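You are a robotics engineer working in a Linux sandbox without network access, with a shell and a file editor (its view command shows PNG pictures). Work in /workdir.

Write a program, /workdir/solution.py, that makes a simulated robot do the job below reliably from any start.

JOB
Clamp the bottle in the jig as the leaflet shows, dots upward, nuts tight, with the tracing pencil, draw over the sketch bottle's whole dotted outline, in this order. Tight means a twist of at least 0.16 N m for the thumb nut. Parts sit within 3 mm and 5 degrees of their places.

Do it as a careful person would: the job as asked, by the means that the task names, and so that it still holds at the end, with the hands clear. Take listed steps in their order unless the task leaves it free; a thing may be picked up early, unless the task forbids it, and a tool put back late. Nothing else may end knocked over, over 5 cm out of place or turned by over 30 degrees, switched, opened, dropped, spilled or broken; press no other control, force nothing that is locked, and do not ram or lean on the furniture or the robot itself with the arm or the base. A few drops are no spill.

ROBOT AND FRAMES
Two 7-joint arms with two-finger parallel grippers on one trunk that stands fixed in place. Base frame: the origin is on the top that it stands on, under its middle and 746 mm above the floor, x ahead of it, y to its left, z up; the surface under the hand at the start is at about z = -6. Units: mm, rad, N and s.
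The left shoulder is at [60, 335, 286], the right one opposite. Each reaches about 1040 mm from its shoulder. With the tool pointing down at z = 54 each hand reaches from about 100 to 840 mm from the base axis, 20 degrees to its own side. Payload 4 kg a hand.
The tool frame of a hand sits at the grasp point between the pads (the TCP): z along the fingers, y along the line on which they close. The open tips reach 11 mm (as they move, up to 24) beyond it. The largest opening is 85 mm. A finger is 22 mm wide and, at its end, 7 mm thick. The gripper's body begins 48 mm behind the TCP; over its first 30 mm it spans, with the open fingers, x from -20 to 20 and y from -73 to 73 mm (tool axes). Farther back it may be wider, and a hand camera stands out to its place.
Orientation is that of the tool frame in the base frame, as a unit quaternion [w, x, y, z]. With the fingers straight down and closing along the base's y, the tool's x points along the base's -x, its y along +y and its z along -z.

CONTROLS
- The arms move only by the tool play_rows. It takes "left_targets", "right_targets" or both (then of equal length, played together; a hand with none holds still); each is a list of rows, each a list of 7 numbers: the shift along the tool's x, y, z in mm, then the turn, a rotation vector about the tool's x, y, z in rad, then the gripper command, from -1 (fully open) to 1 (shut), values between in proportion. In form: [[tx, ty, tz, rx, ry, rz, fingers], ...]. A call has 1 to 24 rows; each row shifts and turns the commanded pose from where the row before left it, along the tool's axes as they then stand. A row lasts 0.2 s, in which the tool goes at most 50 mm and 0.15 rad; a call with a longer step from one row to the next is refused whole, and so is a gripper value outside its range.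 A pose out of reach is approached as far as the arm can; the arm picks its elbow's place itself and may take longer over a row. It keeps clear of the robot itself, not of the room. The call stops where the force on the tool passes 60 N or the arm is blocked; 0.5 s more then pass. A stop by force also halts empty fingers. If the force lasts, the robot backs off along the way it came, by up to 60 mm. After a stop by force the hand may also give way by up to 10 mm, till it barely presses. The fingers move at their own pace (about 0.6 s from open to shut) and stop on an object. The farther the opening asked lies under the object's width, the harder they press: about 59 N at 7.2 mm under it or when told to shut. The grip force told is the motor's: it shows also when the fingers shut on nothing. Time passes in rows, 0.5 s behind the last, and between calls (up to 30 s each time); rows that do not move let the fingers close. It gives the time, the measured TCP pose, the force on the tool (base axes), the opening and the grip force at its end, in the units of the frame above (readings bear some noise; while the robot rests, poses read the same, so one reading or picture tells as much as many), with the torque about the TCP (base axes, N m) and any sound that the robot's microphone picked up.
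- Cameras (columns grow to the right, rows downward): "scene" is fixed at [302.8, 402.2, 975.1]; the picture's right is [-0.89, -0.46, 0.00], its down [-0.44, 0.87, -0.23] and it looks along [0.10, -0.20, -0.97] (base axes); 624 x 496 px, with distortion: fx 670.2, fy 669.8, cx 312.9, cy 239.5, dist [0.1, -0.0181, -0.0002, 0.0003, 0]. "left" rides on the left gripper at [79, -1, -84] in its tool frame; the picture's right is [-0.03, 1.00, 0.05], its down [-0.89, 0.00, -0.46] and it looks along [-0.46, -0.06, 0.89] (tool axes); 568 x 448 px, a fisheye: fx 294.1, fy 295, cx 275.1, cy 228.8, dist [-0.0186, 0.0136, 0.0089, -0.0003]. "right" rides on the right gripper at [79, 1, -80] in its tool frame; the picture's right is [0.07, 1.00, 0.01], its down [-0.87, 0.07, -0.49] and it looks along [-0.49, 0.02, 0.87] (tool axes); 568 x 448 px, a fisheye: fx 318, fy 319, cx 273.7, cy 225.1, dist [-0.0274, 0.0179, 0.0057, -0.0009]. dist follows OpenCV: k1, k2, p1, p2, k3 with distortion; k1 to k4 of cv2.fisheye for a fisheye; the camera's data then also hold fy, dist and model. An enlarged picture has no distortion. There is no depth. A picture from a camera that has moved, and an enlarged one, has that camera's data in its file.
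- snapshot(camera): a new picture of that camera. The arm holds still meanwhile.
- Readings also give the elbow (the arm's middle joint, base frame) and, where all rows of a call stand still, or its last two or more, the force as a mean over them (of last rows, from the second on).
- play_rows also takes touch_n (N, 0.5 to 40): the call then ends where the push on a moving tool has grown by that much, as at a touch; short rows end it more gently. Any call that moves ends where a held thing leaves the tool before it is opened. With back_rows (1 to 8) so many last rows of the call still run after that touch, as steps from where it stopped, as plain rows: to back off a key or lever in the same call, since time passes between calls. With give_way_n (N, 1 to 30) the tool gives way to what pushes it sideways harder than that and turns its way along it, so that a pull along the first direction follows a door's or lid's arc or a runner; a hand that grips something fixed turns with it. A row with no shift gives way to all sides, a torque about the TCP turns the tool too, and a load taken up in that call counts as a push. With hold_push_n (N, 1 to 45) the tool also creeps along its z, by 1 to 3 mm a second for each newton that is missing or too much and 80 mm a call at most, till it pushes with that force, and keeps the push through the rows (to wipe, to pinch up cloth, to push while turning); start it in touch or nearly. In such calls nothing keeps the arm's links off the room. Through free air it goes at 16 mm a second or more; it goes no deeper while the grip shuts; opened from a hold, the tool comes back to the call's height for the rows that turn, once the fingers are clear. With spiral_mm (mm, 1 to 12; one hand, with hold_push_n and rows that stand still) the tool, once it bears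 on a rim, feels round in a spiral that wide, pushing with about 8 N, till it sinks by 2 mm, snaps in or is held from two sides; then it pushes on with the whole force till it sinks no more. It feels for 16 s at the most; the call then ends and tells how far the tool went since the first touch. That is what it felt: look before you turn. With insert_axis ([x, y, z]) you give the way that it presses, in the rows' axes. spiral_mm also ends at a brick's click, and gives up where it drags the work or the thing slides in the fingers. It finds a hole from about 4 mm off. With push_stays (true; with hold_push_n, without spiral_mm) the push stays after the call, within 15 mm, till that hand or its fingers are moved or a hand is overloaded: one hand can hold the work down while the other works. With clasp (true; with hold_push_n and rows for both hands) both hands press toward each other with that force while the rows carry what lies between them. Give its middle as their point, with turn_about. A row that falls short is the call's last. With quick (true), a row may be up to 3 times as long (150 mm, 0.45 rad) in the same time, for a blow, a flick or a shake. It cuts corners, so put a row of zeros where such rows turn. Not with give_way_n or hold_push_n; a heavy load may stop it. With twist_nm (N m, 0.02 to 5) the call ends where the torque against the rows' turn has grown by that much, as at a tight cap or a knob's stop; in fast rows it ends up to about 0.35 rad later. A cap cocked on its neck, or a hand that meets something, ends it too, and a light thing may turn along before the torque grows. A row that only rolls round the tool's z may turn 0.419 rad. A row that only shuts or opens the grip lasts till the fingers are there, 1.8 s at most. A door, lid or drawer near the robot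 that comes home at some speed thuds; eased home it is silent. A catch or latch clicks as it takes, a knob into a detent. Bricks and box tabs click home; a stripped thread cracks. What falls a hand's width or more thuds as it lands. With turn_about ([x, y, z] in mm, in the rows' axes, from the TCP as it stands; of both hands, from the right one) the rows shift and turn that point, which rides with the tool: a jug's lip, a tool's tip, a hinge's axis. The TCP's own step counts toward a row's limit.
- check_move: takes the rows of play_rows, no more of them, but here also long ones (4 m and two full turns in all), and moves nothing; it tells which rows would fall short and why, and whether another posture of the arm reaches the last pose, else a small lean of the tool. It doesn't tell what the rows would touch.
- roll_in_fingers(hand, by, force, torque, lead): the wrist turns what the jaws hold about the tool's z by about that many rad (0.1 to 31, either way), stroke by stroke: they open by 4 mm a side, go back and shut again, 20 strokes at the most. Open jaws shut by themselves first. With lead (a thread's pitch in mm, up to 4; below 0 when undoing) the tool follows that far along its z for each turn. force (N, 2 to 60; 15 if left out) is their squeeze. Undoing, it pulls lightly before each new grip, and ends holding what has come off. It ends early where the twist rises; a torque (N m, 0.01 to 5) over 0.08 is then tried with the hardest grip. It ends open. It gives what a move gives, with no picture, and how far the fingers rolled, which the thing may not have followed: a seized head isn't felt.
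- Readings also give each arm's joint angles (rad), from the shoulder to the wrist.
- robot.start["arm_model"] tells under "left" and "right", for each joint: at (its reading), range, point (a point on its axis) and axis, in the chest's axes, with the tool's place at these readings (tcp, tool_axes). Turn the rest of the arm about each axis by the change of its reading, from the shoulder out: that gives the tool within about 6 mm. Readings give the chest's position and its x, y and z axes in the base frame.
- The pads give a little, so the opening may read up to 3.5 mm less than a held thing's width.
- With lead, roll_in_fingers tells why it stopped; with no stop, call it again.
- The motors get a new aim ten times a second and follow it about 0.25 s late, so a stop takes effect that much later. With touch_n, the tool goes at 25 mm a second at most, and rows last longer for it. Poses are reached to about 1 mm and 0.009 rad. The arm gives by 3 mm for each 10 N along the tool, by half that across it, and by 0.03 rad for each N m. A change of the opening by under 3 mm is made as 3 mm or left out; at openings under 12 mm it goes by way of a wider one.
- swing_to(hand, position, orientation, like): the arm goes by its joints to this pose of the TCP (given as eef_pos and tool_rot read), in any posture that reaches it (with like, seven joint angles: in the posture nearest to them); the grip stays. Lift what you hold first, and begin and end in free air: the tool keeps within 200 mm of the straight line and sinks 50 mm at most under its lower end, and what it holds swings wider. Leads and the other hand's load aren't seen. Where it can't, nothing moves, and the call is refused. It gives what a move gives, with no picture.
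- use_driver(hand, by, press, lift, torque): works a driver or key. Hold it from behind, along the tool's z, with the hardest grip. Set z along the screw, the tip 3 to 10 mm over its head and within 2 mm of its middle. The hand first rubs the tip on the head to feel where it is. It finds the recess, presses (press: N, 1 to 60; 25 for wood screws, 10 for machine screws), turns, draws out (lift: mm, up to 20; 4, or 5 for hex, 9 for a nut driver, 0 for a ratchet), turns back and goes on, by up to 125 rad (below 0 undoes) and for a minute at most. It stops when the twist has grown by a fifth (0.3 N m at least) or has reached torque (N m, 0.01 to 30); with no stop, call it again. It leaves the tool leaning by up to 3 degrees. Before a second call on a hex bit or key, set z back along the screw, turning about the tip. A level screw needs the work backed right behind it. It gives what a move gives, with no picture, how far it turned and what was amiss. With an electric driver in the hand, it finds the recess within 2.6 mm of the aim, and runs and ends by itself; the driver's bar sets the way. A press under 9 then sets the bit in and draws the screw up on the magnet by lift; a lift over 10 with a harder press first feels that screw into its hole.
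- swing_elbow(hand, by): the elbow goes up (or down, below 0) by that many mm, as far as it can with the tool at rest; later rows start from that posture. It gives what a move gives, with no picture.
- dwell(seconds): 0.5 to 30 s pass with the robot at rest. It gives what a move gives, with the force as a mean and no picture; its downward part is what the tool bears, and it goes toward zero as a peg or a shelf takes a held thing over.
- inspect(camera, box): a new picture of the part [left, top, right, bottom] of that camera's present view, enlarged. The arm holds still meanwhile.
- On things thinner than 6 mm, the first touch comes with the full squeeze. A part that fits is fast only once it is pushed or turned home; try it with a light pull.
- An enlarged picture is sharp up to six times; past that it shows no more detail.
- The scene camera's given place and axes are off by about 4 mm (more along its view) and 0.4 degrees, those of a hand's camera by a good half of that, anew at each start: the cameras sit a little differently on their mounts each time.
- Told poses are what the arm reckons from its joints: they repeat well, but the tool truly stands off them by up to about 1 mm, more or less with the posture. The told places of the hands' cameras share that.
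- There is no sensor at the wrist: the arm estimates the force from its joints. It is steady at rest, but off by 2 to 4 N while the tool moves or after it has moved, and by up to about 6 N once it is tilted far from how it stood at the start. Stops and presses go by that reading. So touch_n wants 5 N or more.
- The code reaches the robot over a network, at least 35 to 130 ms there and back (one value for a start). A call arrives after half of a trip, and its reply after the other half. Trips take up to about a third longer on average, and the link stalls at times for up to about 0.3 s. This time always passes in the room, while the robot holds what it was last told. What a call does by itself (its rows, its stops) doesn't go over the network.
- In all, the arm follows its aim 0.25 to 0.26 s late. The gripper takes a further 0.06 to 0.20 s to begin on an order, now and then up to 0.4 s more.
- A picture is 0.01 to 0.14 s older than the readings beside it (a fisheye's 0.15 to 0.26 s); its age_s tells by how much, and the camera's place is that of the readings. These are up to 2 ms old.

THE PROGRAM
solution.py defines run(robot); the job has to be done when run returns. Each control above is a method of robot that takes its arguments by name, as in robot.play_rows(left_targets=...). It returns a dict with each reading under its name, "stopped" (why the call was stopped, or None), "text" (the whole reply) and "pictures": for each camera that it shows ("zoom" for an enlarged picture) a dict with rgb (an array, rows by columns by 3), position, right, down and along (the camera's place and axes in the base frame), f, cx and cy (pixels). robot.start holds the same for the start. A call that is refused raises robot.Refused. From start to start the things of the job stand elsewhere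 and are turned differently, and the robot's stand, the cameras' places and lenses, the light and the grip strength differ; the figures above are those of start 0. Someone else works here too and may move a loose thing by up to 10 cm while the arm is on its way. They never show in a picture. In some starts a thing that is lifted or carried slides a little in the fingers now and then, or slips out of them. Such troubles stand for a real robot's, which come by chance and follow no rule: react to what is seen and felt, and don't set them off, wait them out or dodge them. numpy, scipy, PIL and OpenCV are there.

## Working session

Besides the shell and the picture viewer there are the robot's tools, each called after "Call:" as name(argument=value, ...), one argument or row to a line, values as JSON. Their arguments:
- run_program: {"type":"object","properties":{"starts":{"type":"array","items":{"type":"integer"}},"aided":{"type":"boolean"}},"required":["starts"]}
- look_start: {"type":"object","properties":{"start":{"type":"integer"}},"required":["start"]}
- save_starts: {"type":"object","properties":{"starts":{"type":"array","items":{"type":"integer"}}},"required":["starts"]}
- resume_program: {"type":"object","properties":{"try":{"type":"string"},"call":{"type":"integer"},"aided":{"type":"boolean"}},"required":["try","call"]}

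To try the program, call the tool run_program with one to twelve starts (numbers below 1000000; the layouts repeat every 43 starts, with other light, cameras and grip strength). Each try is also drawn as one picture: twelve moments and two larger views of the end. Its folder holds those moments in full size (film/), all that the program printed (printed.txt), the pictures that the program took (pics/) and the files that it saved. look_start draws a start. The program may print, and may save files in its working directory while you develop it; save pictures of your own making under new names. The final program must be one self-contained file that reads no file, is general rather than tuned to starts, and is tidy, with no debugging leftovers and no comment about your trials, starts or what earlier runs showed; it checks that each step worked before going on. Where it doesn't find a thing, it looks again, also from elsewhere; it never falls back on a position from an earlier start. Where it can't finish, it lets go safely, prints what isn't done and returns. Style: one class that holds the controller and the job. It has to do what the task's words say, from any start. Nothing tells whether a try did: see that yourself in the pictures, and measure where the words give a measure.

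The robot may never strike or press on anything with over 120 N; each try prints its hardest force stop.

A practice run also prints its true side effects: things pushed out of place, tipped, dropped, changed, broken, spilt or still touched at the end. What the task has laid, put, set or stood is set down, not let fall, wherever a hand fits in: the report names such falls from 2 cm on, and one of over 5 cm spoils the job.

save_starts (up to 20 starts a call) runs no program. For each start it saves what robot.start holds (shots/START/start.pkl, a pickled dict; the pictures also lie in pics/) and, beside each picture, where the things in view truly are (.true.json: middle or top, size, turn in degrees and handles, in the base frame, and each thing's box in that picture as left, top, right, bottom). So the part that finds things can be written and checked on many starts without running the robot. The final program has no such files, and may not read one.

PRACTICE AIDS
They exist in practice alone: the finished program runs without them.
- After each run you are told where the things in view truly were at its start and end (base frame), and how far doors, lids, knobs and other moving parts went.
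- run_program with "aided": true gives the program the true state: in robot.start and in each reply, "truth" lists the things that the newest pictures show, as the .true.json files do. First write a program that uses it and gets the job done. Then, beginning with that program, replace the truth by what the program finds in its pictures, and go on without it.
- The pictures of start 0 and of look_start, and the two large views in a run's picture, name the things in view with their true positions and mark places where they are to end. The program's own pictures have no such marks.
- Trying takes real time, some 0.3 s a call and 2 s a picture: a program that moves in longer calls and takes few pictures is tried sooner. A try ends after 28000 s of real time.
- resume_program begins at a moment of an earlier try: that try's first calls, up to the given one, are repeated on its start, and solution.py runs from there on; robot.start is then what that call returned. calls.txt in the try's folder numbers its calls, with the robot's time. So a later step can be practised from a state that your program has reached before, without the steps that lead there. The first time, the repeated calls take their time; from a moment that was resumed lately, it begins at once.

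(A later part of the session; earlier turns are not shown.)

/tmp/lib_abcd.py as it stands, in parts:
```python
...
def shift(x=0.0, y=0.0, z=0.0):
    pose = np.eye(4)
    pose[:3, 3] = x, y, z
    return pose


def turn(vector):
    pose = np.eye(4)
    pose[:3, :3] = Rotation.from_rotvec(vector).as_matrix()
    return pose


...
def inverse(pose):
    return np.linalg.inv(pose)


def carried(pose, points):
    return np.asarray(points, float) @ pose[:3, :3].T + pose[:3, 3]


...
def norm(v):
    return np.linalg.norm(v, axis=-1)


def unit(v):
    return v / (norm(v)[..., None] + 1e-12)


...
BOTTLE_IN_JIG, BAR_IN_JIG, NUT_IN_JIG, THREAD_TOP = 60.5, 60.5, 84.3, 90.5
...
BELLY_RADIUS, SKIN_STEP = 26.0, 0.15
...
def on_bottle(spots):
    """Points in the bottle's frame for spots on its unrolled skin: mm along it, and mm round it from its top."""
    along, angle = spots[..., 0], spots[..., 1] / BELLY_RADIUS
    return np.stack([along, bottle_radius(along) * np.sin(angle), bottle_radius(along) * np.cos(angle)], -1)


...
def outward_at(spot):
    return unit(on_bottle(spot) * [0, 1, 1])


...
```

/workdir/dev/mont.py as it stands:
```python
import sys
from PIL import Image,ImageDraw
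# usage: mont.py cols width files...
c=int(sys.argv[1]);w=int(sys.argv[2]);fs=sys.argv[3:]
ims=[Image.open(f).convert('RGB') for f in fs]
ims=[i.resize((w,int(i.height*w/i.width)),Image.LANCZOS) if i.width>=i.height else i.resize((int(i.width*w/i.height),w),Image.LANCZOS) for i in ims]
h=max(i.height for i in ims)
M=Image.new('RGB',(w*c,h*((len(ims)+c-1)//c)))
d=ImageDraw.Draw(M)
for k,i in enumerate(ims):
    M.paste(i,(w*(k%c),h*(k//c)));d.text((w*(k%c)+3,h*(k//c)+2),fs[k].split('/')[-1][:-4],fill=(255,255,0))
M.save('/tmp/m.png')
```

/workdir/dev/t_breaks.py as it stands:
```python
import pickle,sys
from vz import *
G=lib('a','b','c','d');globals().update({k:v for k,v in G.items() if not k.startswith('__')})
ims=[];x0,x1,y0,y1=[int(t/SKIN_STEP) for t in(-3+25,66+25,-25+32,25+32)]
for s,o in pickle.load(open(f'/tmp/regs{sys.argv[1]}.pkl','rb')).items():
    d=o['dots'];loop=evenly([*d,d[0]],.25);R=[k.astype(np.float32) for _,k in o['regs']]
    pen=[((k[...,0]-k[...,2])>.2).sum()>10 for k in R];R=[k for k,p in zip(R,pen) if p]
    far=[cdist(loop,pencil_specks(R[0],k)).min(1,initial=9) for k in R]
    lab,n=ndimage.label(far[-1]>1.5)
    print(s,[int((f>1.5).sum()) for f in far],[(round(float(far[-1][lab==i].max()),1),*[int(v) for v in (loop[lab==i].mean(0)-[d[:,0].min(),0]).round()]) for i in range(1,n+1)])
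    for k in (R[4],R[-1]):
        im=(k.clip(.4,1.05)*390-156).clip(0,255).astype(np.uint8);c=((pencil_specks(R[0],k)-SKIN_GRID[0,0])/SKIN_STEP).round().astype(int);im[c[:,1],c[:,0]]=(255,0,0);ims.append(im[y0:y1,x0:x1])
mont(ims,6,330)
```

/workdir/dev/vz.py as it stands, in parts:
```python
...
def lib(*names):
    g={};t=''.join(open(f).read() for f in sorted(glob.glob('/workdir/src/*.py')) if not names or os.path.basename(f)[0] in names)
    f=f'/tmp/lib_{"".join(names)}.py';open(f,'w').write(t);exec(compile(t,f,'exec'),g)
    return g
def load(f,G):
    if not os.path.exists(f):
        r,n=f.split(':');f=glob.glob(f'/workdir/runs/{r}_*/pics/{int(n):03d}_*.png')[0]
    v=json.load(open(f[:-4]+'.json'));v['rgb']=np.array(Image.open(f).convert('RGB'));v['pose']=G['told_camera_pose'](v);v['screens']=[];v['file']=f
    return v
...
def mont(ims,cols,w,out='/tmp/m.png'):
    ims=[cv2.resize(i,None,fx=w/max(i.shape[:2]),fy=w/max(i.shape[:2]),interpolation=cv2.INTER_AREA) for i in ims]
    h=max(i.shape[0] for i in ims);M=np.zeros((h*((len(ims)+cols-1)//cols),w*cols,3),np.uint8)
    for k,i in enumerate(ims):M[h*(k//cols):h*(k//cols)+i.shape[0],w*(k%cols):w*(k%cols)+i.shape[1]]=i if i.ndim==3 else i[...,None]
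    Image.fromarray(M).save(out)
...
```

View /tmp/m.png

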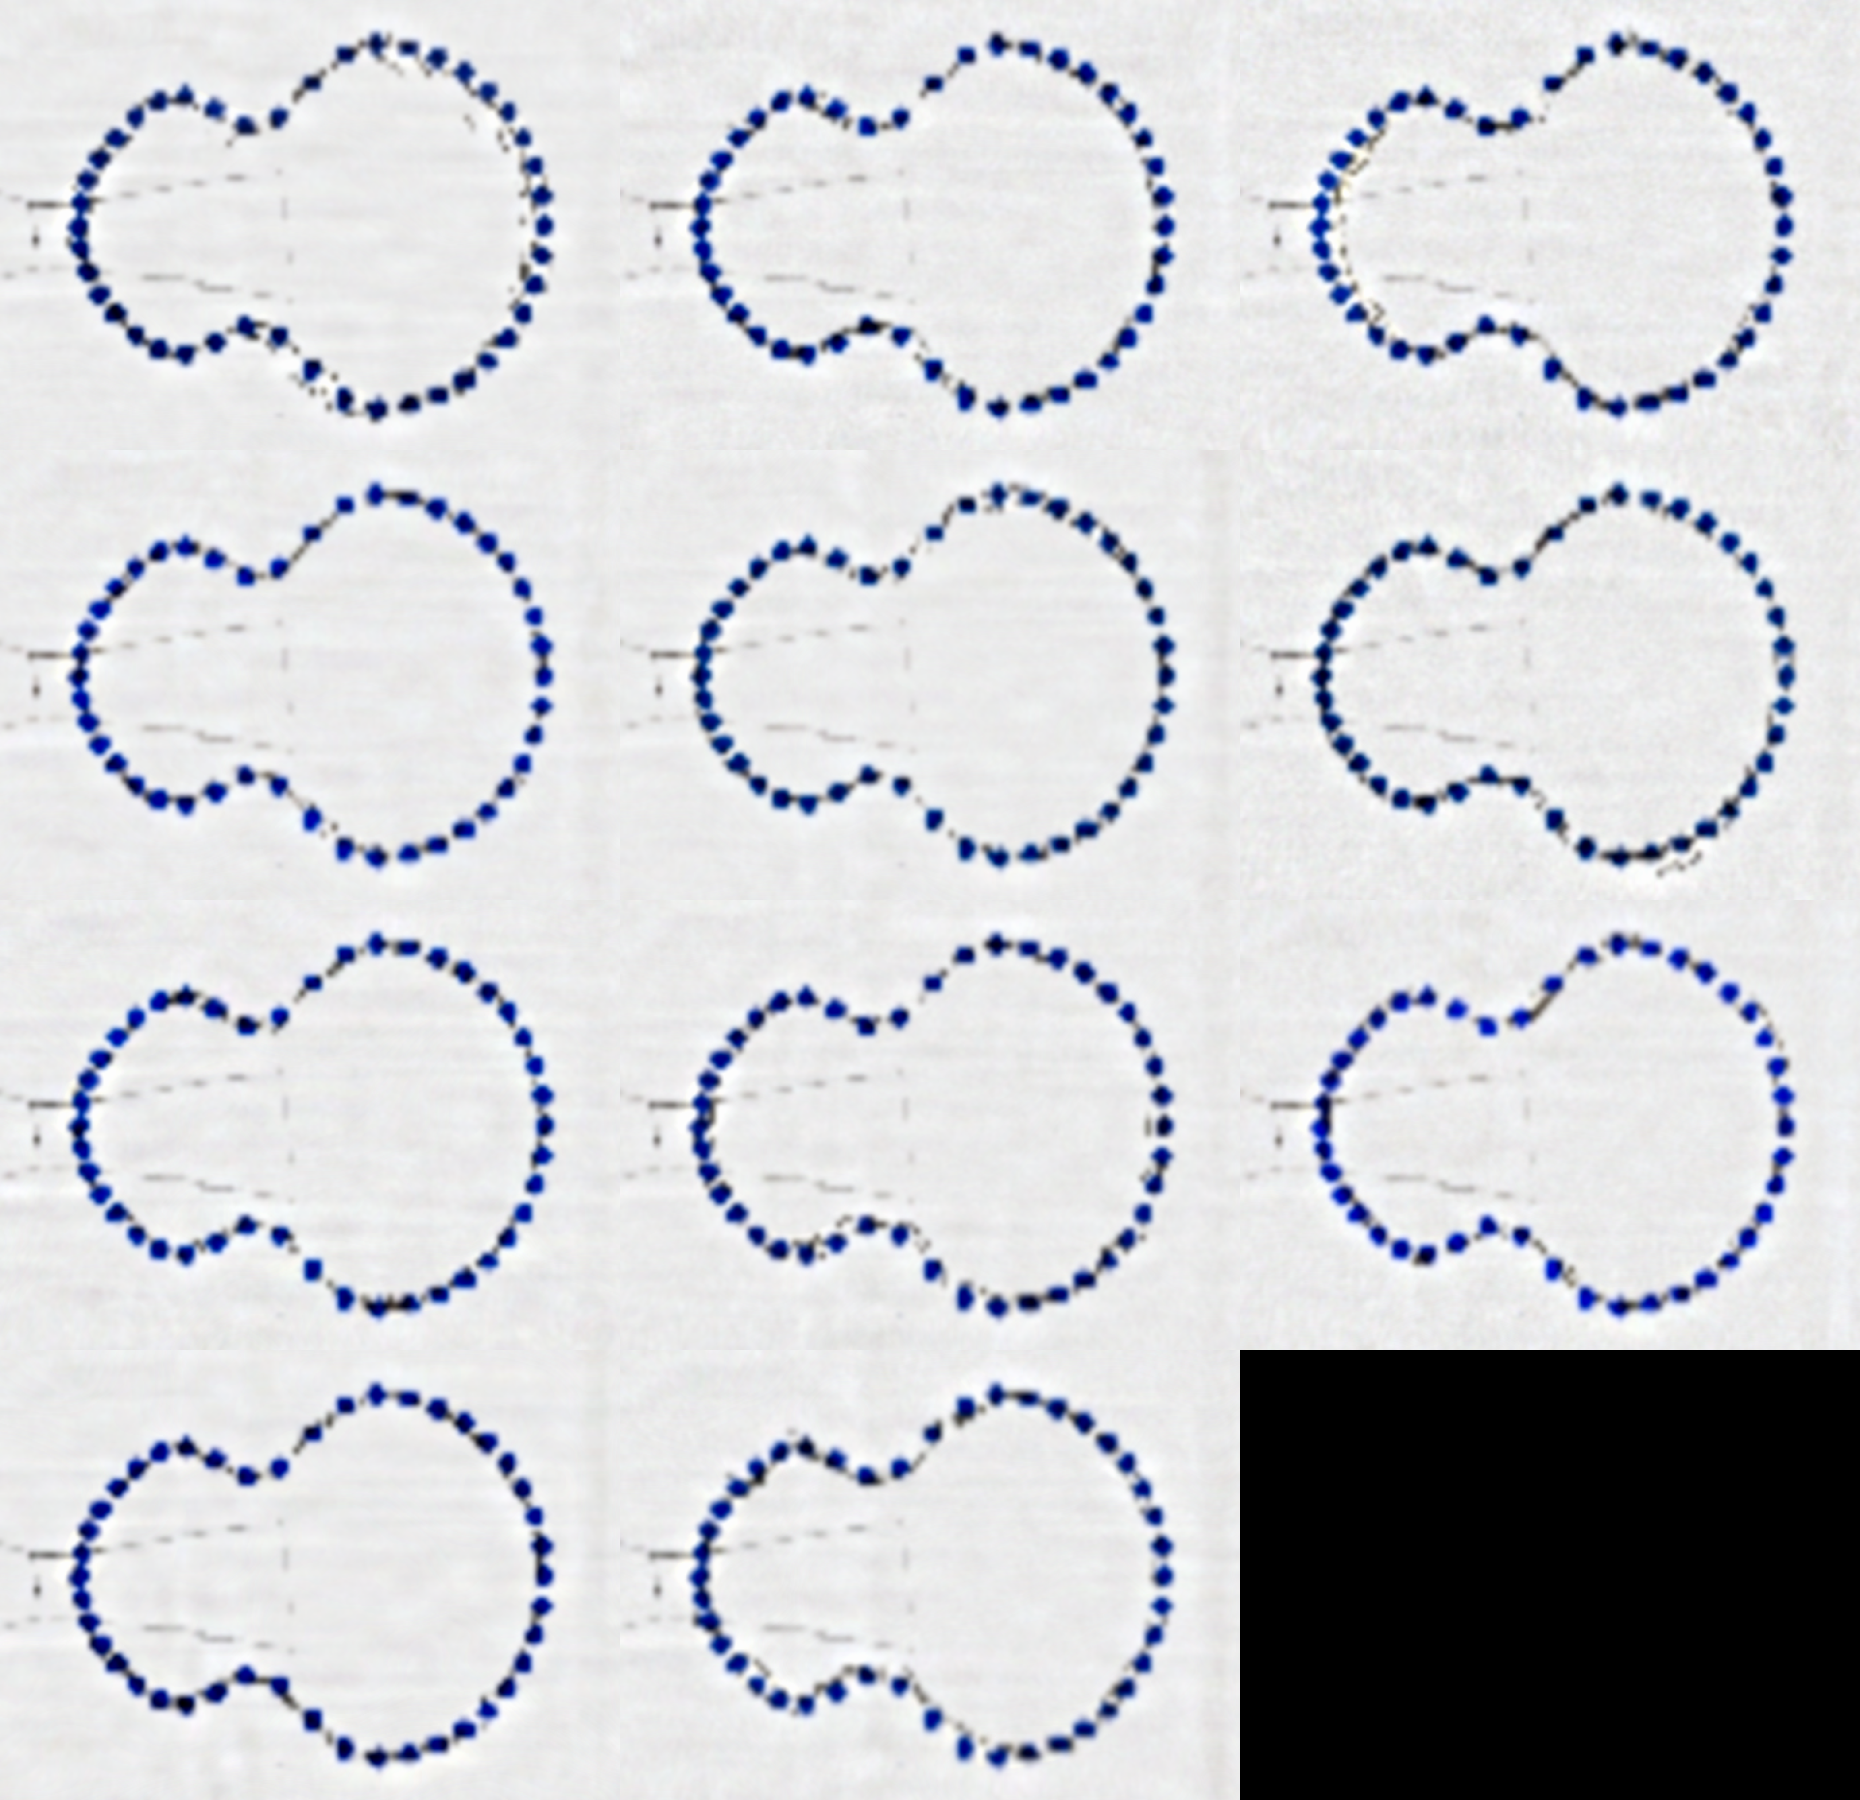

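View /workdir/runs/047_start66562/film.png

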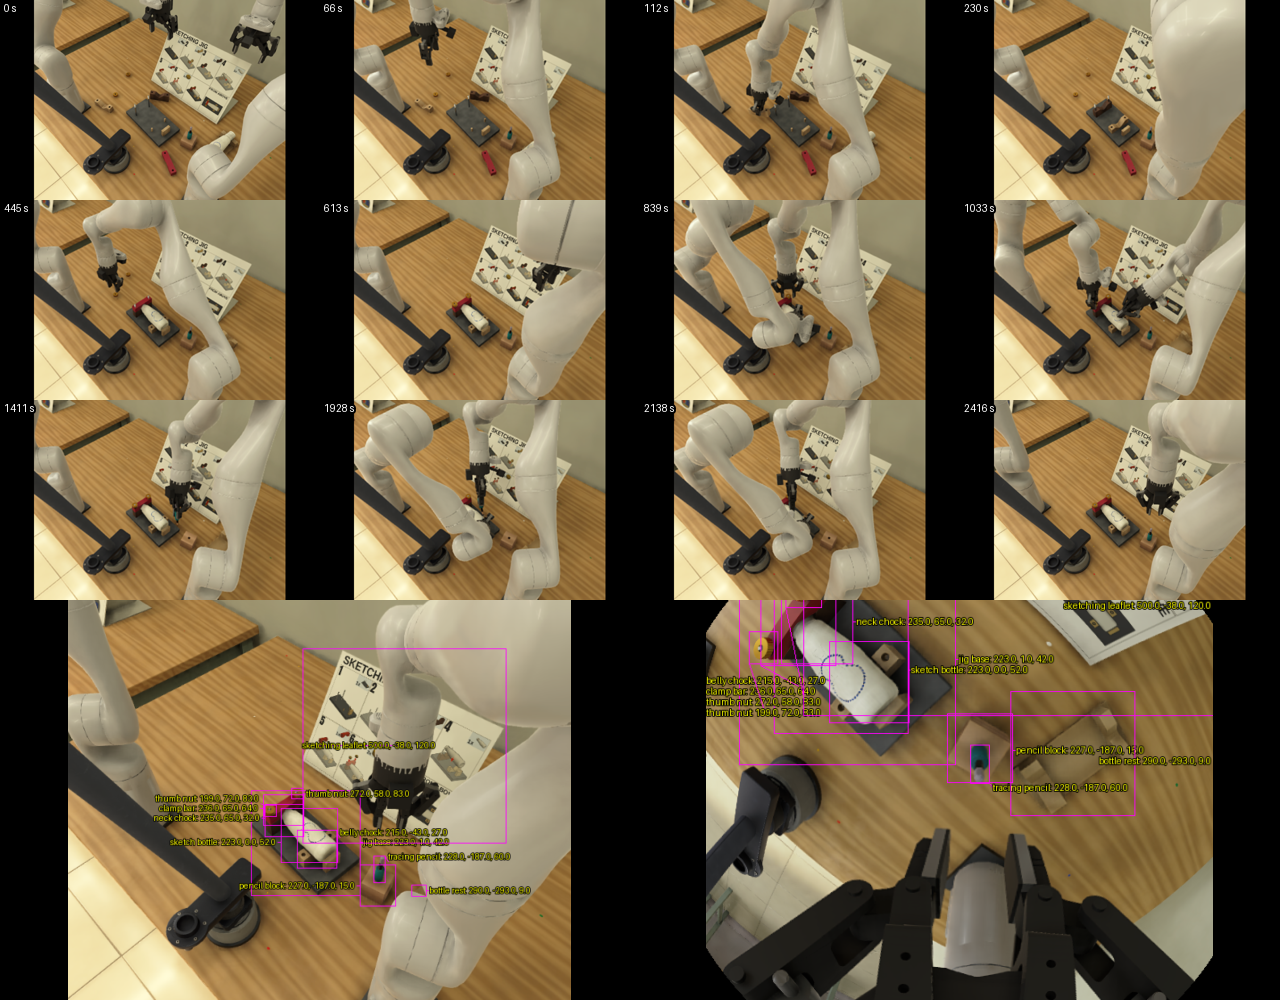

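```bash
cd /workdir/dev && export OMP_NUM_THREADS=1 && cat > seq.py <<'EOF'
import sys,glob,re,json,numpy as np
d='/workdir/runs/'+sys.argv[1];t0,t1=map(float,sys.argv[2:4])
C=[l.split() for l in open(d+'/calls.txt')]
fs=sorted(glob.glob(d+'/pics/*_zoom.json'),key=lambda f:int(re.findall(r'(\d+)_zoom',f)[0]))
I=[c for c in C if c[3]=='inspect'];print(len(I),len(fs),set(' '.join(c[3:]) for c in C))
last=None;out=[]
for c,f in zip(I,fs):
    if t0<=float(c[1])<=t1:
        j=json.load(open(f));p=np.array(j['position']);n=re.findall(r'(\d+)_zoom',f)[0]
        if last is None or np.linalg.norm(p-last)>12:out.append('\n%s c%s %s:'%(c[1],c[0],p.round().astype(int)))
        out.append('%s/%d'%(n,j['f']/100));last=p
print(*out)
EOF
python3 seq.py 047_start66562 1200 2500
```

```text
178 178 {'snapshot', 'inspect', 'play_rows', 'dwell', 'swing_elbow'}

1307.8 c989 [223 -37 291]: 1052/4 1054/4 1055/6 1056/11 1095/5 1097/5 1098/6 1099/12 
1391.3 c1060 [ 332 -177  233]: 1124/12 1126/12 
1598.2 c1219 [331 -10 230]: 1286/3 1288/3 
1650.7 c1268 [344   4 216]: 1335/21 1336/12 1364/21 1365/12 1388/21 1389/12 1412/21 1413/12 1433/21 1434/12 1465/21 1466/12 1490/21 1491/12 1510/21 1511/12 1537/21 1538/12 1563/21 1564/12 1586/21 1587/12 1611/21 1612/12 1639/21 1640/12 1664/21 1665/12 1685/21 1686/12 1716/21 1717/12 1744/21 1745/12 1763/21 1764/12 1789/21 1790/12 1811/21 1812/12 1835/21 1836/12 1856/21 1857/12 1879/21 1880/12 1898/21 1899/12 1917/21 1918/12 1931/21 1932/12 1951/21 1952/12 1966/21 1967/13 
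2198.3 c1910 [340   4 210]: 1983/21 1984/12 1999/21 2000/12 2024/21 2025/11 
2280.1 c1998 [ 313 -161  198]: 2072/9 2074/9 
2309.7 c2028 [302   3 223]: 2102/21 
2323.2 c2042 [ 284 -124  202]: 2116/9 2118/9 
2351.7 c2071 [299   2 228]: 2145/21 
2365.1 c2085 [ 292 -137  206]: 2159/10 2161/9 
2389.9 c2110 [ 290 -137  237]: 2185/12 2187/12
```

```bash
cd /workdir/dev && export OMP_NUM_THREADS=1 && python3 mont.py 6 330 $(for n in 1335 1336 1931 1932 1951 1952 1966 1967 1983 1984 1999 2000 2024 2025 2072 2102 2116 2145; do echo ../runs/047_start66562/pics/${n}_zoom.png; done); sed -n '1062,1220p' ../runs/047_start66562/calls.txt | awk '{printf "%s:%s%s ", $1,$2,substr($4,1,1)}' | fold -w 200; echo; sed -n '1860,2000p' ../runs/047_start66562/calls.txt | awk '{printf "%s:%s%s ", $1,$2,substr($4,1,1)}' | fold -w 200
```

```text
1062:1392.7i 1063:1395.8p 1064:1398.8p 1065:1399.5p 1066:1400.6d 1067:1401.8p 1068:1402.8d 1069:1405.0p 1070:1410.9p 1071:1412.0s 1072:1414.0p 1073:1415.0p 1074:1415.8p 1075:1421.5p 1076:1422.4s 1077:
1424.1p 1078:1425.0s 1079:1426.0p 1080:1427.0s 1081:1428.0p 1082:1428.8s 1083:1429.8p 1084:1430.7s 1085:1431.7p 1086:1432.6s 1087:1433.5p 1088:1434.4s 1089:1435.5p 1090:1436.4s 1091:1437.4p 1092:1438.
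2s 1093:1439.2p 1094:1440.1s 1095:1441.2p 1096:1442.1s 1097:1443.1p 1098:1443.9s 1099:1444.9p 1100:1445.8s 1101:1446.8p 1102:1447.7s 1103:1448.6p 1104:1449.5s 1105:1450.5p 1106:1451.3s 1107:1452.3p 11
08:1453.2s 1109:1454.2p 1110:1455.1s 1111:1456.0p 1112:1456.9s 1113:1457.9p 1114:1458.8s 1115:1459.7p 1116:1460.6s 1117:1461.6p 1118:1462.7p 1119:1463.5p 1120:1466.5p 1121:1467.5p 1122:1468.6p 1123:14
69.5s 1124:1470.5p 1125:1471.4s 1126:1472.4p 1127:1473.2s 1128:1474.2p 1129:1475.1s 1130:1476.1p 1131:1477.0s 1132:1478.0p 1133:1479.1p 1134:1480.2p 1135:1482.0p 1136:1483.0p 1137:1484.1p 1138:1485.1p
 1139:1486.1p 1140:1487.0p 1141:1487.9s 1142:1489.9p 1143:1490.9p 1144:1491.9s 1145:1492.8p 1146:1494.0s 1147:1495.7p 1148:1496.7s 1149:1497.7p 1150:1498.5s 1151:1501.8p 1152:1502.8p 1153:1503.8p 1154
:1504.7s 1155:1505.7p 1156:1506.5s 1157:1507.5p 1158:1508.4s 1159:1509.4p 1160:1510.3s 1161:1511.2p 1162:1512.1s 1163:1513.1p 1164:1514.0s 1165:1515.0p 1166:1515.8s 1167:1516.8p 1168:1517.7s 1169:1518
.8p 1170:1519.7s 1171:1521.7p 1172:1522.6p 1173:1523.5s 1174:1524.5p 1175:1525.4s 1176:1526.4p 1177:1527.3s 1178:1529.0p 1179:1529.9s 1180:1531.6p 1181:1532.5s 1182:1533.5p 1183:1534.4s 1184:1535.3p 1
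185:1536.2s 1186:1537.4p 1187:1568.4p 1188:1569.3s 1189:1570.3p 1190:1571.2s 1191:1572.1p 1192:1573.0s 1193:1574.0p 1194:1575.0p 1195:1575.9p 1196:1576.9p 1197:1577.9p 1198:1578.9p 1199:1579.8s 1200:1
580.7p 1201:1581.6s 1202:1582.6p 1203:1583.5s 1204:1584.5p 1205:1585.3s 1206:1586.3p 1207:1587.3p 1208:1588.3p 1209:1589.3p 1210:1590.3p 1211:1591.3p 1212:1592.2s 1213:1593.2p 1214:1594.2p 1215:1595.1
p 1216:1596.1p 1217:1596.9p 1218:1598.2d 1219:1598.2i 1220:1599.7d 
1860:2157.4p 1861:2158.2p 1862:2159.0p 1863:2159.7p 1864:2160.5p 1865:2161.3p 1866:2162.1p 1867:2162.8p 1868:2163.6p 1869:2164.4p 1870:2165.6p 1871:2166.6p 1872:2167.6p 1873:2168.5p 1874:2169.3p 1875:
2170.1p 1876:2171.5p 1877:2172.5d 1878:2172.6i 1879:2172.7i 1880:2174.3p 1881:2175.1p 1882:2175.8p 1883:2176.6p 1884:2177.4p 1885:2178.2p 1886:2179.0p 1887:2179.8p 1888:2180.6p 1889:2181.4p 1890:2182.
2p 1891:2183.6p 1892:2184.6d 1893:2184.7i 1894:2184.8i 1895:2186.4p 1896:2187.2p 1897:2188.0p 1898:2188.8p 1899:2189.6p 1900:2190.4p 1901:2191.1p 1902:2191.9p 1903:2192.7p 1904:2193.5p 1905:2194.2p 19
06:2195.2p 1907:2195.9p 1908:2197.1p 1909:2198.2d 1910:2198.3i 1911:2198.4i 1912:2200.0p 1913:2200.7p 1914:2201.5p 1915:2202.3p 1916:2203.1p 1917:2203.8p 1918:2204.6p 1919:2205.4p 1920:2206.2p 1921:22
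06.9p 1922:2207.7p 1923:2208.5p 1924:2209.9p 1925:2211.0d 1926:2211.1i 1927:2211.2i 1928:2212.4p 1929:2213.1p 1930:2213.9p 1931:2214.7p 1932:2215.5p 1933:2216.3p 1934:2217.0p 1935:2217.8p 1936:2218.6p
 1937:2219.4p 1938:2220.2p 1939:2220.9p 1940:2221.7p 1941:2222.5p 1942:2223.3p 1943:2224.1p 1944:2224.9p 1945:2225.7p 1946:2226.4p 1947:2227.2p 1948:2228.2p 1949:2229.0p 1950:2230.0d 1951:2230.1i 1952
:2230.2i 1953:2231.4p 1954:2232.3p 1955:2233.5p 1956:2237.1p 1957:2238.1p 1958:2239.0p 1959:2240.0p 1960:2241.0p 1961:2242.0p 1962:2243.0p 1963:2244.0p 1964:2244.8s 1965:2245.8p 1966:2246.7s 1967:2247
.7p 1968:2248.6s 1969:2249.5p 1970:2250.4s 1971:2251.4p 1972:2252.3s 1973:2253.3p 1974:2254.2s 1975:2255.1p 1976:2256.3p 1977:2257.2p 1978:2258.2p 1979:2259.2p 1980:2260.3p 1981:2261.3p 1982:2262.1s 1
983:2263.1p 1984:2264.0s 1985:2265.0p 1986:2265.8s 1987:2266.8p 1988:2267.7s 1989:2268.7p 1990:2269.7p 1991:2270.4p 1992:2272.5d 1993:2275.2p 1994:2276.3s 1995:2277.9p 1996:2278.8s 1997:2280.0d 1998:2
280.1i 1999:2281.4d 2000:2281.4i 
```

View /tmp/m.png

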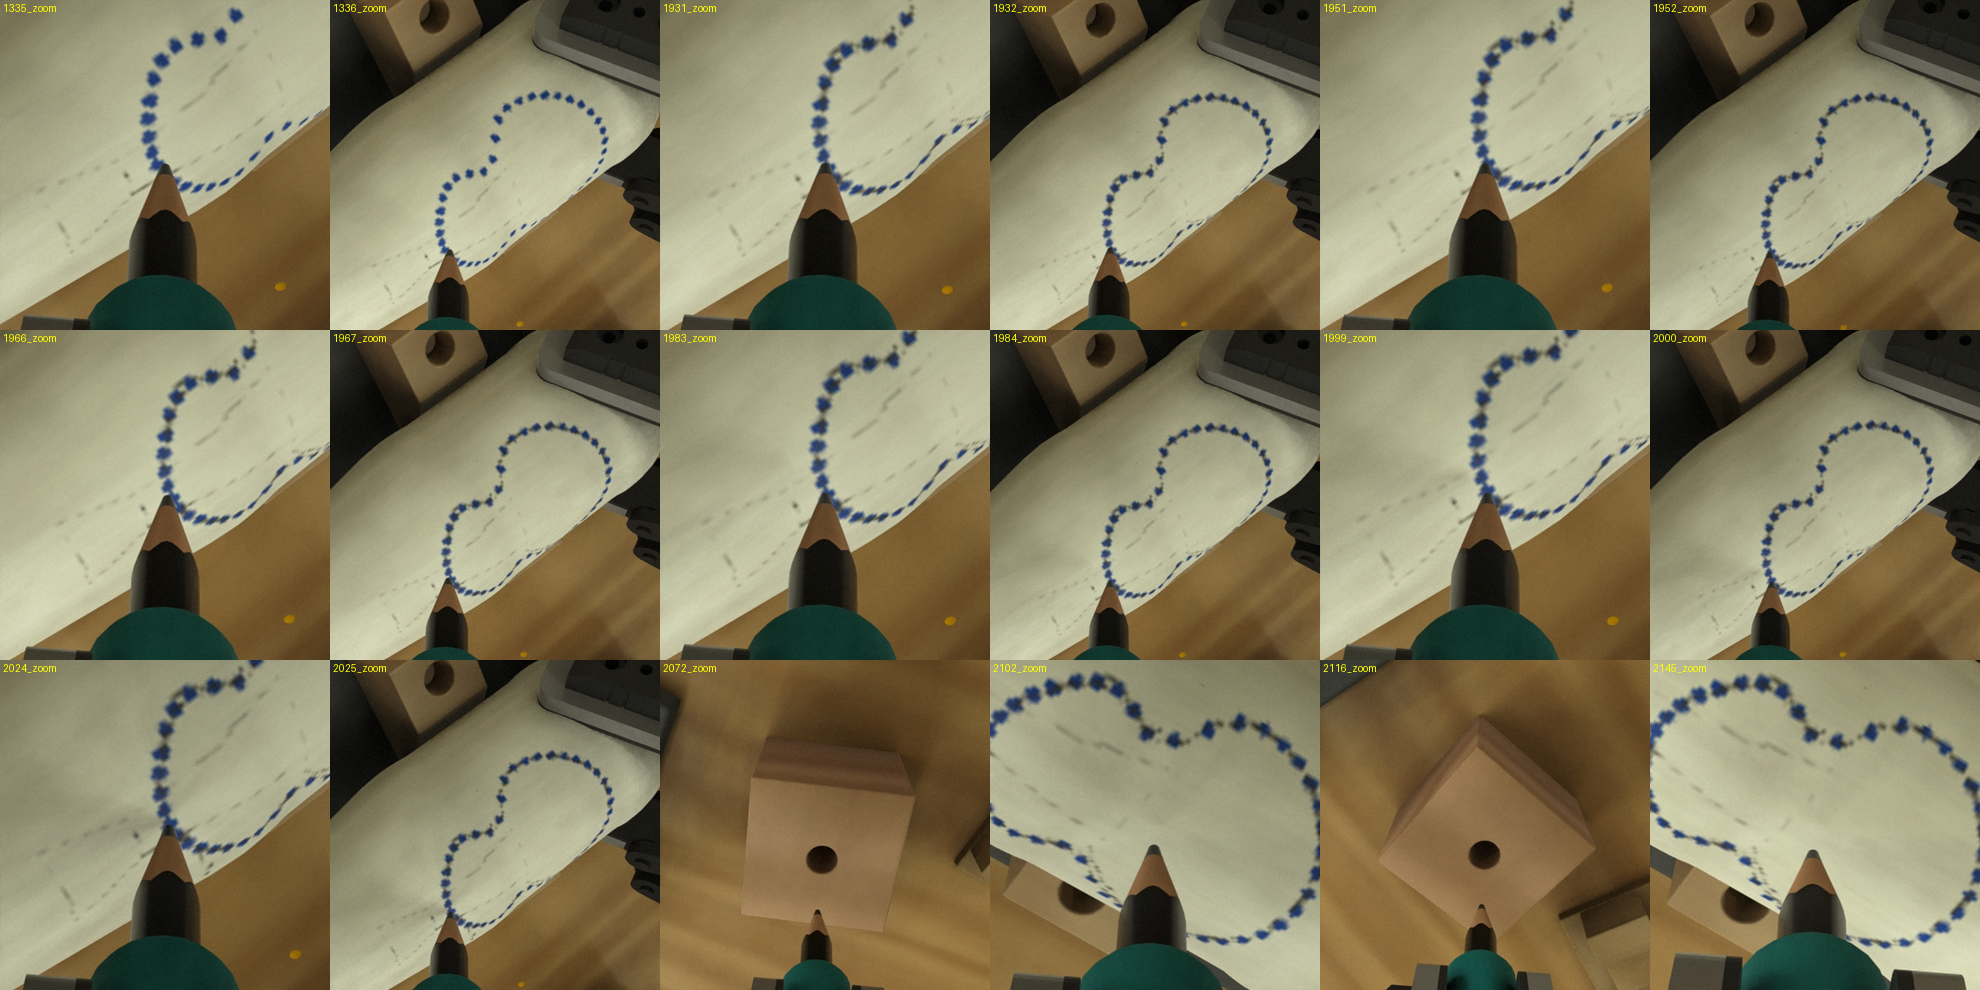

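```bash
cd /workdir && sed -n '20,145p;183,292p' src/g_plan.py | grep -v "self.note("
```

```text
        side = max(620, shoulder[0] + 40)
        return min(10 - wrist[1], max(75, shoulder[1]) - elbow[1], side - wrist[0], side + 40 - elbow[0],
                   *[max(front - y, 560 - z, x) for (x, y, z), front in fronts])

    def margin(self, hand, tool, opening, spheres):
        """How comfortable a tool pose is: below 0 it can't be taken, and 30 is as good as any."""
        arm = self.arms[hand]
        stand = posture(arm, tool)
        margin = min(30, stand["spare"] - 4, 80 * (arm["limits"][6] - 0.08 - abs(stand["roll"])), self.wall_room(stand),
                     2 * (carried(tool, HAND_CORNERS)[:, 2].min() - self.table - 8))
        return margin if margin < 0 else min(margin, 4 * clearance(arm, tool, opening, spheres) - 2)

    def approach_margin(self, hand, tool, opening, spheres, rise):
        """The least margin on the way to a tool pose from rise mm above it or behind it."""
        if tool[2, 2] > -0.3:
            return -1
        tips = carried(inverse(self.poses[JIG]) @ tool, tip_corners(opening))
        margin = 30 if (tips[:, 2] > PLATE_TOP * (np.abs(tips[:, :2]) < [PLATE_END, PLATE_SIDE]).all(1)).all() else -1
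        poses = [shift(z=height) @ tool for height in (0, rise / 3, rise)] + [tool @ shift(z=-45)] * int(tool[2, 2] > -0.97)
        for pose in poses + [within_reach(self.arms[hand], drawn_back(tool))]:
            if margin >= 0:
                margin = min(margin, self.margin(hand, pose, opening, spheres))
        return margin

    def doubt(self, hand, tool, within=70.0):
        """A cost for tool poses like those that have led nowhere in the present step."""
        gaps = [gap(at_height(tool, 0), at_height(pose, 0)) for tried, pose in self.spoilt if tried == hand]
        return sum(30 * max(0.15, 1 - angle) for distance, angle in gaps if distance < within)

    def rooms(self, hand, tool, kit, neighbour):
        """The room, in mm, that a hand and its load have at a pose: from things, table, walls, other arm and joint limits."""
        arm, stand = self.arms[hand], posture(self.arms[hand], tool)
        things, corners = clearance(arm, tool, self.opening(hand), kit), [*HAND_CORNERS, *tip_corners(self.opening(hand))]
        if hand in self.held:
            name, in_hand = self.held[hand]
            things = min(things, solid_clearance(SHAPES[name]["solids"], tool @ in_hand, np.vstack([kit, neighbour])))
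            corners = np.vstack([corners, carried(in_hand, SHAPES[name]["skin"])])
        return np.array([things, carried(tool, corners)[:, 2].min() - self.table, 25 + self.wall_room(stand),
                         spheres_gap(arm_spheres(arm, tool, stand["elbow"]), neighbour) - 8,
                         10 * stand["spare"], 200 * (arm["limits"][6] - abs(stand["roll"]))])

    def route(self, hand, goal, alone=False, effort=300):
        """Poses, one row apart, on a roomy way to a goal, or None; alone leaves the other arm out of account."""
        arm, start, low = self.arms[hand], self.aims[hand], self.table + 180 + 40 * (hand in self.held)
        rooms = partial(self.rooms, hand, kit=self.kit_spheres(), neighbour=self.other_arm(hand)[:1 if alone else None])
        ends = [(start, rooms(start) - 2), (goal, rooms(goal) - 2)]
        least = np.minimum(ends[0][1], 0.4)
        blocked = [pose for pose in self.blocked[hand] if min(gap(pose, start)[0], gap(pose, goal)[0]) > 40]

        def is_free(lack, tool):
            wanted = np.minimum(*[room + 0.15 * gap(end, tool)[0] for end, room in ends]).clip(None, 22)
            return all(gap(pose, tool)[0] > 35 for pose in blocked) and (rooms(tool) >= (wanted - lack).clip(least)).all()

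        def lowest(tool):
            """A load is carried low, so that it can't fall far."""
            wanted, z = rooms(tool).clip(None, 22) - 2, tool[2, 3]
            while (rooms(at_height(tool, z - 10)) >= wanted.clip(least)).all():
                z -= 10
            return z

        for lack in (1, 8, 15, 22) if is_free(22, goal) else ():
            free = partial(is_free, lack)
            way = next((way for way in plain_ways(arm, start, goal, low) if all(map(free, way[::-4] + way))), None)
            way = way or winding_way(arm, start, goal, low, free, effort * (lack > 1))
            if way:
                return sunk([start, *way], lowest) if hand in self.held else way
        return None

    def travel(self, hand, goal, going_past=False):
        """Takes the hand through free air to a goal. The other arm makes way, unless the hand is going past it and can."""
        self.busy, self.last_goal = hand, goal
        if np.less(gap(self.aims[hand], goal), (15, 0.15)).all():
            way = straight(self.aims[hand], goal, 30)
        else:
            way = going_past and self.route(hand, goal) or self.clear_way(hand, goal)
        if not way:
            raise Trouble(f"there is no clear way for the {hand} hand")
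        if not self.drive(hand, way):
            raise Trouble(f"the {hand} hand was stopped on its way")

    def clear_way(self, hand, goal):
        """Has the other arm make way, and gives a way to the goal, or None. A hand that hems that arm in first lets it out."""
        for _ in range(2):
            wanted = self.route(hand, goal, alone=True)
            if not wanted:
                break
            self.make_way(other(hand), swept(self.arms[hand], [self.aims[hand], *wanted[::2], goal, shift(z=-90) @ goal]))
            way = self.route(hand, goal)
            if way:
                return way
            self.make_way(hand, self.other_arm(hand), 200)
        return None

    def drive(self, hand, way):
        """Follows a way, and tells whether to its end. After a stop the hand backs off, and later ways avoid that place."""
        passed = [self.aims[hand], *way[:self.advance(hand, way)]]
        if len(passed) <= len(way):
            self.blocked[hand].append(self.tool(hand))
            self.advance(hand, straight(self.aims[hand], passed[-1], 30) + passed[-2:-5:-1])
        return len(passed) > len(way)

    def advance(self, hand, way):
        """Follows a way piece by piece, and keeps the elbow up; gives how many of the poses were passed."""
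        done = 0
        while done < len(way):
            delicate = any(self.is_delicate(hand, tool) for tool in way[done:done + 9])
            piece = way[done:done + (2 if delicate else 7)]
            stopped = self.follow(hand, piece)
            self.untwist(hand)
            self.straighten(hand, 15 if delicate or abs(self.joints(hand)[2]) > 0.5 else 60)
            self.check_hold(hand)
            if stopped:
                return done + int(np.argmin([np.dot(gap(self.tool(hand), pose), (1, 300)) for pose in piece]))
            done += len(piece)
        return done

    def is_delicate(self, hand, tool):
        """Whether the elbow swings aside easily at a tool pose, or has little room to do so."""
        arm, stand = self.arms[hand], posture(self.arms[hand], tool)
        return (stand["bend"] < 0.7 or self.wall_room(stand) < 70
                or clearance(arm, tool, self.opening(hand), np.vstack([self.trunk, self.other_arm(hand)])) < 35)

    def untwist(self, hand):
        """Turns back an upper arm that has twisted while it stood upright, if the hand has room to sway meanwhile."""
        swing, lean, twist, elbow, _, bend, roll = self.joints(hand)
        tool = self.tool(hand)
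                covers = np.mean(norm(area[:, :2] - [x, y]) < 240)
                yield hides + 2 * covers - min(abs(y), 550) / 1500 + (height + radius) / 2000, place

    def make_way(self, hand, needed, room=55.0):
        """Takes the hand to a waiting place, unless it is well clear of the spheres that the other arm needs."""
        arm, now = self.arms[hand], self.tool(hand)
        if spheres_gap(arm_spheres(arm, now, self.reading[hand + "_elbow"]), needed) >= room:
            return
        options = [(cost + 0.1 * max(0, room + 15 - spheres_gap(swept(arm, [place]), needed)) + gap(now, place)[0] / 8000, place)
                   for cost, place in self.waiting_places(hand)]
        for _, place in sorted(options, key=lambda option: option[0]):
            if gap(now, place)[0] < 20:
                return
            way = self.route(hand, place, effort=20)
            if way:
                self.drive(hand, way)
                return

    def seats(self, name):
        """The poses that a part may take in the jig, and how far above them its way in begins."""
        crosswise = (np.pi / 2, -np.pi / 2)
        if name in NUTS:
            side = HOLE_OFFSET * NUT_SIDES[name]
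            poses, rise = [flat_pose(STUD_X, side, THREAD_TOP, a) for a in np.arange(12) * np.pi / 6], 30
        else:
            poses, rise = {
                BELLY_CHOCK: ([flat_pose(PEG_X, 0, PLATE_TOP, a) for a in crosswise], 45),
                NECK_CHOCK: ([flat_pose(STUD_X, 0, PLATE_TOP, a) for a in crosswise], 95),
                BAR: ([flat_pose(STUD_X, 0, BAR_IN_JIG, a) for a in crosswise], 55),
                BOTTLE: ([shift(-1, 0, BOTTLE_IN_JIG)], 75),
                PENCIL: ([flat_pose(33, 0, BOTTLE_IN_JIG + 20, a) for a in np.arange(12) * np.pi / 6], 50),
            }[name]
        return [self.poses[JIG] @ pose for pose in poses], rise

    def plan(self, name, pose, grips, places, rise=45, touched=(), hands=HANDS, suits=None):
        """The best way to bring a thing from a pose, or in the hand that has it, to one of the places that suits.

        Touched are the things that it meets there. A plan has a merit, and if there is a way, all else about it.
        """
        holder = self.holder(name) if pose is None else None
        if holder:
            grips = [(0, inverse(self.held[holder][1]), self.opening(holder))]
        hands = [holder] if holder else [hand for hand in hands if hand not in self.held or hand == self.holder(name)]
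        around, beside = self.kit_spheres(without=[name, HOLDERS.get(name)]), self.kit_spheres(without=[name, *touched])
        best, suited = dict(merit=-np.inf), lru_cache(maxsize=None)(lambda index: not suits or suits(places[index]))
        for (cost, grip, width), hand in itertools.product(grips, hands):
            cost += 0 if holder else 3 * (hand != self.busy) + self.doubt(hand, pose @ grip)
            if 30 - cost <= best["merit"]:
                continue
            takings = ((self.approach_margin(hand, pose @ grip, width + gape, around, 45) * share, gape)
                       for gape, share in ((20, 1), (9, 0.6)))
            taking, gape = (30, 0) if holder else max(takings)
            for index, place in enumerate(places):
                if taking < 0 or taking - cost <= best["merit"]:
                    break
                placing = self.approach_margin(hand, place @ grip, width + 10, beside, rise)
                merit = min(taking, placing) - 0.1 * (30 - placing) - cost - self.doubt(hand, place @ grip)
                if placing >= 0 and merit > best["merit"] and suited(index):
                    best = dict(merit=merit, hand=hand, grip=grip, width=width, gape=gape, place=place)
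        return best

    def plan_seat(self, name, pose=None, hands=HANDS):
        """The best way to bring a thing to its seat in the jig, which takes one of its usual grips."""
        pose, grips = self.poses.get(name) if pose is None else pose, SHAPES[name]["grips"]
        if pose is None:
            grip = inverse(self.held[self.holder(name)][1])
            if not any(np.less(gap(grip, usual), (12, 0.25)).all() for _, usual, _ in grips):
                return dict(merit=-np.inf)
        return self.plan(name, pose, grips, *self.seats(name), [JIG, *self.fitted], hands)

    def free_spots(self, name):
        """Spots on the table before the leaflet with room for a thing; the handiest first."""
        around = self.kit_spheres(without=[name])
        around = around[around[:, 2] < 200]
        spots = carried(self.room, grid(np.arange(-340, 460, 20), np.arange(-500, -120, 20), [0]))[:, :2]
        room = (cdist(spots, around[:, :2]) - around[:, 3]).min(1) - SHAPES[name]["radius"]
        order, chosen = np.argsort(norm(spots - HANDY) - 4 * room.clip(None, 80)), []
        for spot in spots[order][room[order] > 20]:
            if all(norm(spot - earlier) > 90 for earlier in chosen):
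                chosen.append(spot)
        return chosen[:12]

    def places_on_table(self, name, spots, rotations):
        """Poses in which a thing, turned by one of the rotation vectors, may be let go on the spots."""
        return [flat_pose(*spot, self.table + LET_GO_HEIGHT, yaw) @ resting(name, rotation)
                for spot in spots for yaw in np.arange(8) * np.pi / 4 for rotation in rotations]

    def plan_relay(self, name):
        """A way to bring a thing as far as it can go: to a spot from which it can go on to the jig, else just upright,
        else onto its end, from which it can be righted, else into the open. The pencil goes to its block."""
        pose, shape = self.poses.get(name), SHAPES[name]
        upright = pose is not None and pose[2, 2] > 0.95
        grips = shape["grips"] + ([] if pose is None or name == PENCIL and upright else turning_grips(name, pose))
        if name == PENCIL:
            places = [self.poses[PENCIL_BLOCK] @ flat_pose(0, 0, PENCIL_IN_BLOCK, yaw) for yaw in np.arange(32) * np.pi / 16]
            return self.plan(name, pose, grips, [] if upright else places, touched=[PENCIL_BLOCK])

        def goes_on(rotations, place):
            lying = shift(z=-LET_GO_HEIGHT) @ place
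            places = self.places_on_table(name, [place[:2, 3]], rotations)
            plan = self.plan(name, lying, turning_grips(name, lying), places) if places else self.plan_seat(name, lying)
            return "hand" in plan

        level_axes = [axis for axis, _, _ in shape.get("pinches", []) if not axis[2]]
        ends = np.unique([side * np.pi / 2 * axis for axis in level_axes for side in (1, -1)], axis=0)
        stages = [([0 * X], partial(goes_on, []))]
        if not upright:
            stages += [([0 * X], None), (ends, partial(goes_on, [0 * X]))]
            stages += [] if pose is None else [([rotation_vector(pose)], partial(goes_on, ends))]
        plans = (self.plan(name, pose, grips, self.places_on_table(name, self.free_spots(name), rotations), suits=suits)
```

```bash
cd /workdir/dev && export OMP_NUM_THREADS=1 && cat > campos.py <<'EOF'
import sys,glob,re,json,importlib
from vz import *
G=lib('a','b','c','d');globals().update({k:v for k,v in G.items() if not k.startswith('__')})
run=sys.argv[1];E=dict(importlib.import_module('ends'+run).E)
if run=='047':E[66562]=[(223,1,42,-101)]
for s,e in E.items():
    B=shift(*e[0][:2],e[0][2]-50)@turn(np.radians(e[0][3])*Z)@shift(z=BOTTLE_IN_JIG)
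    fs=sorted(glob.glob(f'/workdir/runs/{run}_start{s}/pics/*_zoom.json'),key=lambda f:int(re.findall(r'(\d+)_zoom',f)[0]))
    J=[json.load(open(f)) for f in fs];num=[int(re.findall(r'(\d+)_zoom',f)[0]) for f in fs]
    P=np.array([carried(inverse(B),np.array(J[i]['position'])) for i in range(len(fs)//2,len(fs)-1) if num[i]-num[i-1]==1 and num[i+1]-num[i]>1 and num[i-1]-num[i-2]>2 and J[i-1]['f']>1600])
    P=P[norm(P-np.median(P,0))<30];u=unit(P[3]-[30,0,26])
    c=[float(outward_at(np.array(q))@unit(P[3]-on_bottle(np.array(q)))) for q in ((5.,0),(38.,21),(38.,-21))]
    print(s,len(P),'eye',P[3].round(),'cos',np.round(c,2),'depth',*np.round((P-P[3])@u).astype(int))
EOF
python3 campos.py 047; python3 regskins.py 047 >/dev/null; python3 t_breaks.py 047 | sed 's/\[[0-9, ]*\] / /'; python3 - <<'EOF'
import pickle
from vz import *
G=lib('a','b','c','d');globals().update({k:v for k,v in G.items() if not k.startswith('__')})
o=pickle.load(open('/tmp/regs047.pkl','rb'))[581533];x0,x1,y0,y1=[int(t/SKIN_STEP) for t in(-5+25,30+25,-18+32,18+32)]
mont([(k.astype(np.float32)[y0:y1,x0:x1].clip(.4,1.05)*390-156).clip(0,255).astype(np.uint8) for _,k in o['regs'][2::3][:12]],6,300)
EOF
```

```text
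369937 35 eye [ 73.  78. 198.] cos [0.86 0.87 0.26] depth -1 -1 -1 0 0 -1 -1 0 0 0 -1 -1 -2 -2 -1 -1 -1 0 0 0 -2 -1 -1 -1 -1 0 1 -2 -1 -2 0 0 -1 2 0
452082 28 eye [ 53.  -1. 209.] cos [0.97 0.61 0.62] depth 2 1 0 0 1 0 0 1 0 0 0 0 -1 -1 0 0 0 1 1 1 0 0 0 0 0 1 0 1
581533 28 eye [ 84.  40. 197.] cos [0.89 0.75 0.42] depth 3 1 0 0 1 2 1 1 0 1 1 1 1 1 1 1 0 1 1 1 2 1 0 1 1 0 0 1
476708 24 eye [ 11. -75. 202.] cos [0.92 0.29 0.86] depth 2 1 0 0 1 0 0 1 0 1 1 1 -1 0 1 0 0 1 0 1 1 1 0 1
599517 28 eye [-17.  91. 190.] cos [0.87 0.88 0.19] depth 2 1 1 0 0 1 1 1 1 0 2 0 0 -1 -1 0 0 0 0 0 0 -1 -1 -1 0 -1 -1 -2
361154 36 eye [ 15. -92. 183.] cos [0.86 0.17 0.92] depth 2 1 0 0 0 1 0 0 0 0 1 -1 1 0 0 1 0 0 0 1 1 0 1 -1 1 1 -2 0 1 1 -2 -3 0 1 1 0
270932 27 eye [ 11. -72. 204.] cos [0.93 0.3  0.86] depth -2 -1 0 0 1 0 0 0 -1 0 0 0 0 -1 0 1 0 0 1 2 1 2 2 1 1 2 1
538336 35 eye [ 20. -84. 193.] cos [0.89 0.23 0.9 ] depth 1 0 0 0 1 0 0 0 -1 1 1 1 -1 0 2 1 1 1 3 1 1 2 1 0 2 2 3 4 3 2 2 8 4 4 5
406334 29 eye [107.  39. 205.] cos [0.86 0.72 0.42] depth 0 0 0 0 1 1 0 0 1 1 0 1 0 0 1 1 1 1 2 1 0 1 1 0 0 0 0 1 0
412477 24 eye [-57. -44. 167.] cos [0.88 0.31 0.68] depth 1 0 0 0 1 1 0 1 1 1 0 1 -1 0 0 -1 0 1 0 0 0 0 0 0
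646462 33 eye [ 19. -89. 191.] cos [0.88 0.2  0.91] depth 0 0 0 0 2 0 1 1 1 1 1 1 3 1 2 0 1 1 0 1 0 1 0 2 1 0 1 2 1 -1 0 1 1
66562 31 eye [-27. 118. 162.] cos [0.74 0.92 0.  ] depth 1 1 0 0 1 0 1 1 1 1 1 1 1 0 1 1 1 1 1 1 2 4 0 -1 3 2 2 7 -7 -12 -15
369937  [(1.5, 49, 11)]
452082  []
581533  [(1.5, 31, -20), (1.6, 24, -14), (1.8, 0, -2), (1.8, 0, 3)]
476708  [(1.6, 35, 20)]
599517  [(1.5, 25, -16)]
361154  [(1.6, 36, -20), (1.6, 46, -15), (3.9, 36, 19)]
270932  [(1.8, 7, -13), (2.3, 0, 3), (1.8, 49, 9)]
538336  [(1.8, 50, 9)]
406334  [(1.6, 50, -9)]
412477  []
646462  [(1.5, 2, -7), (1.5, 1, 4), (1.6, 10, 14), (1.5, 26, 16), (1.6, 43, 17), (1.7, 52, 3)]
```

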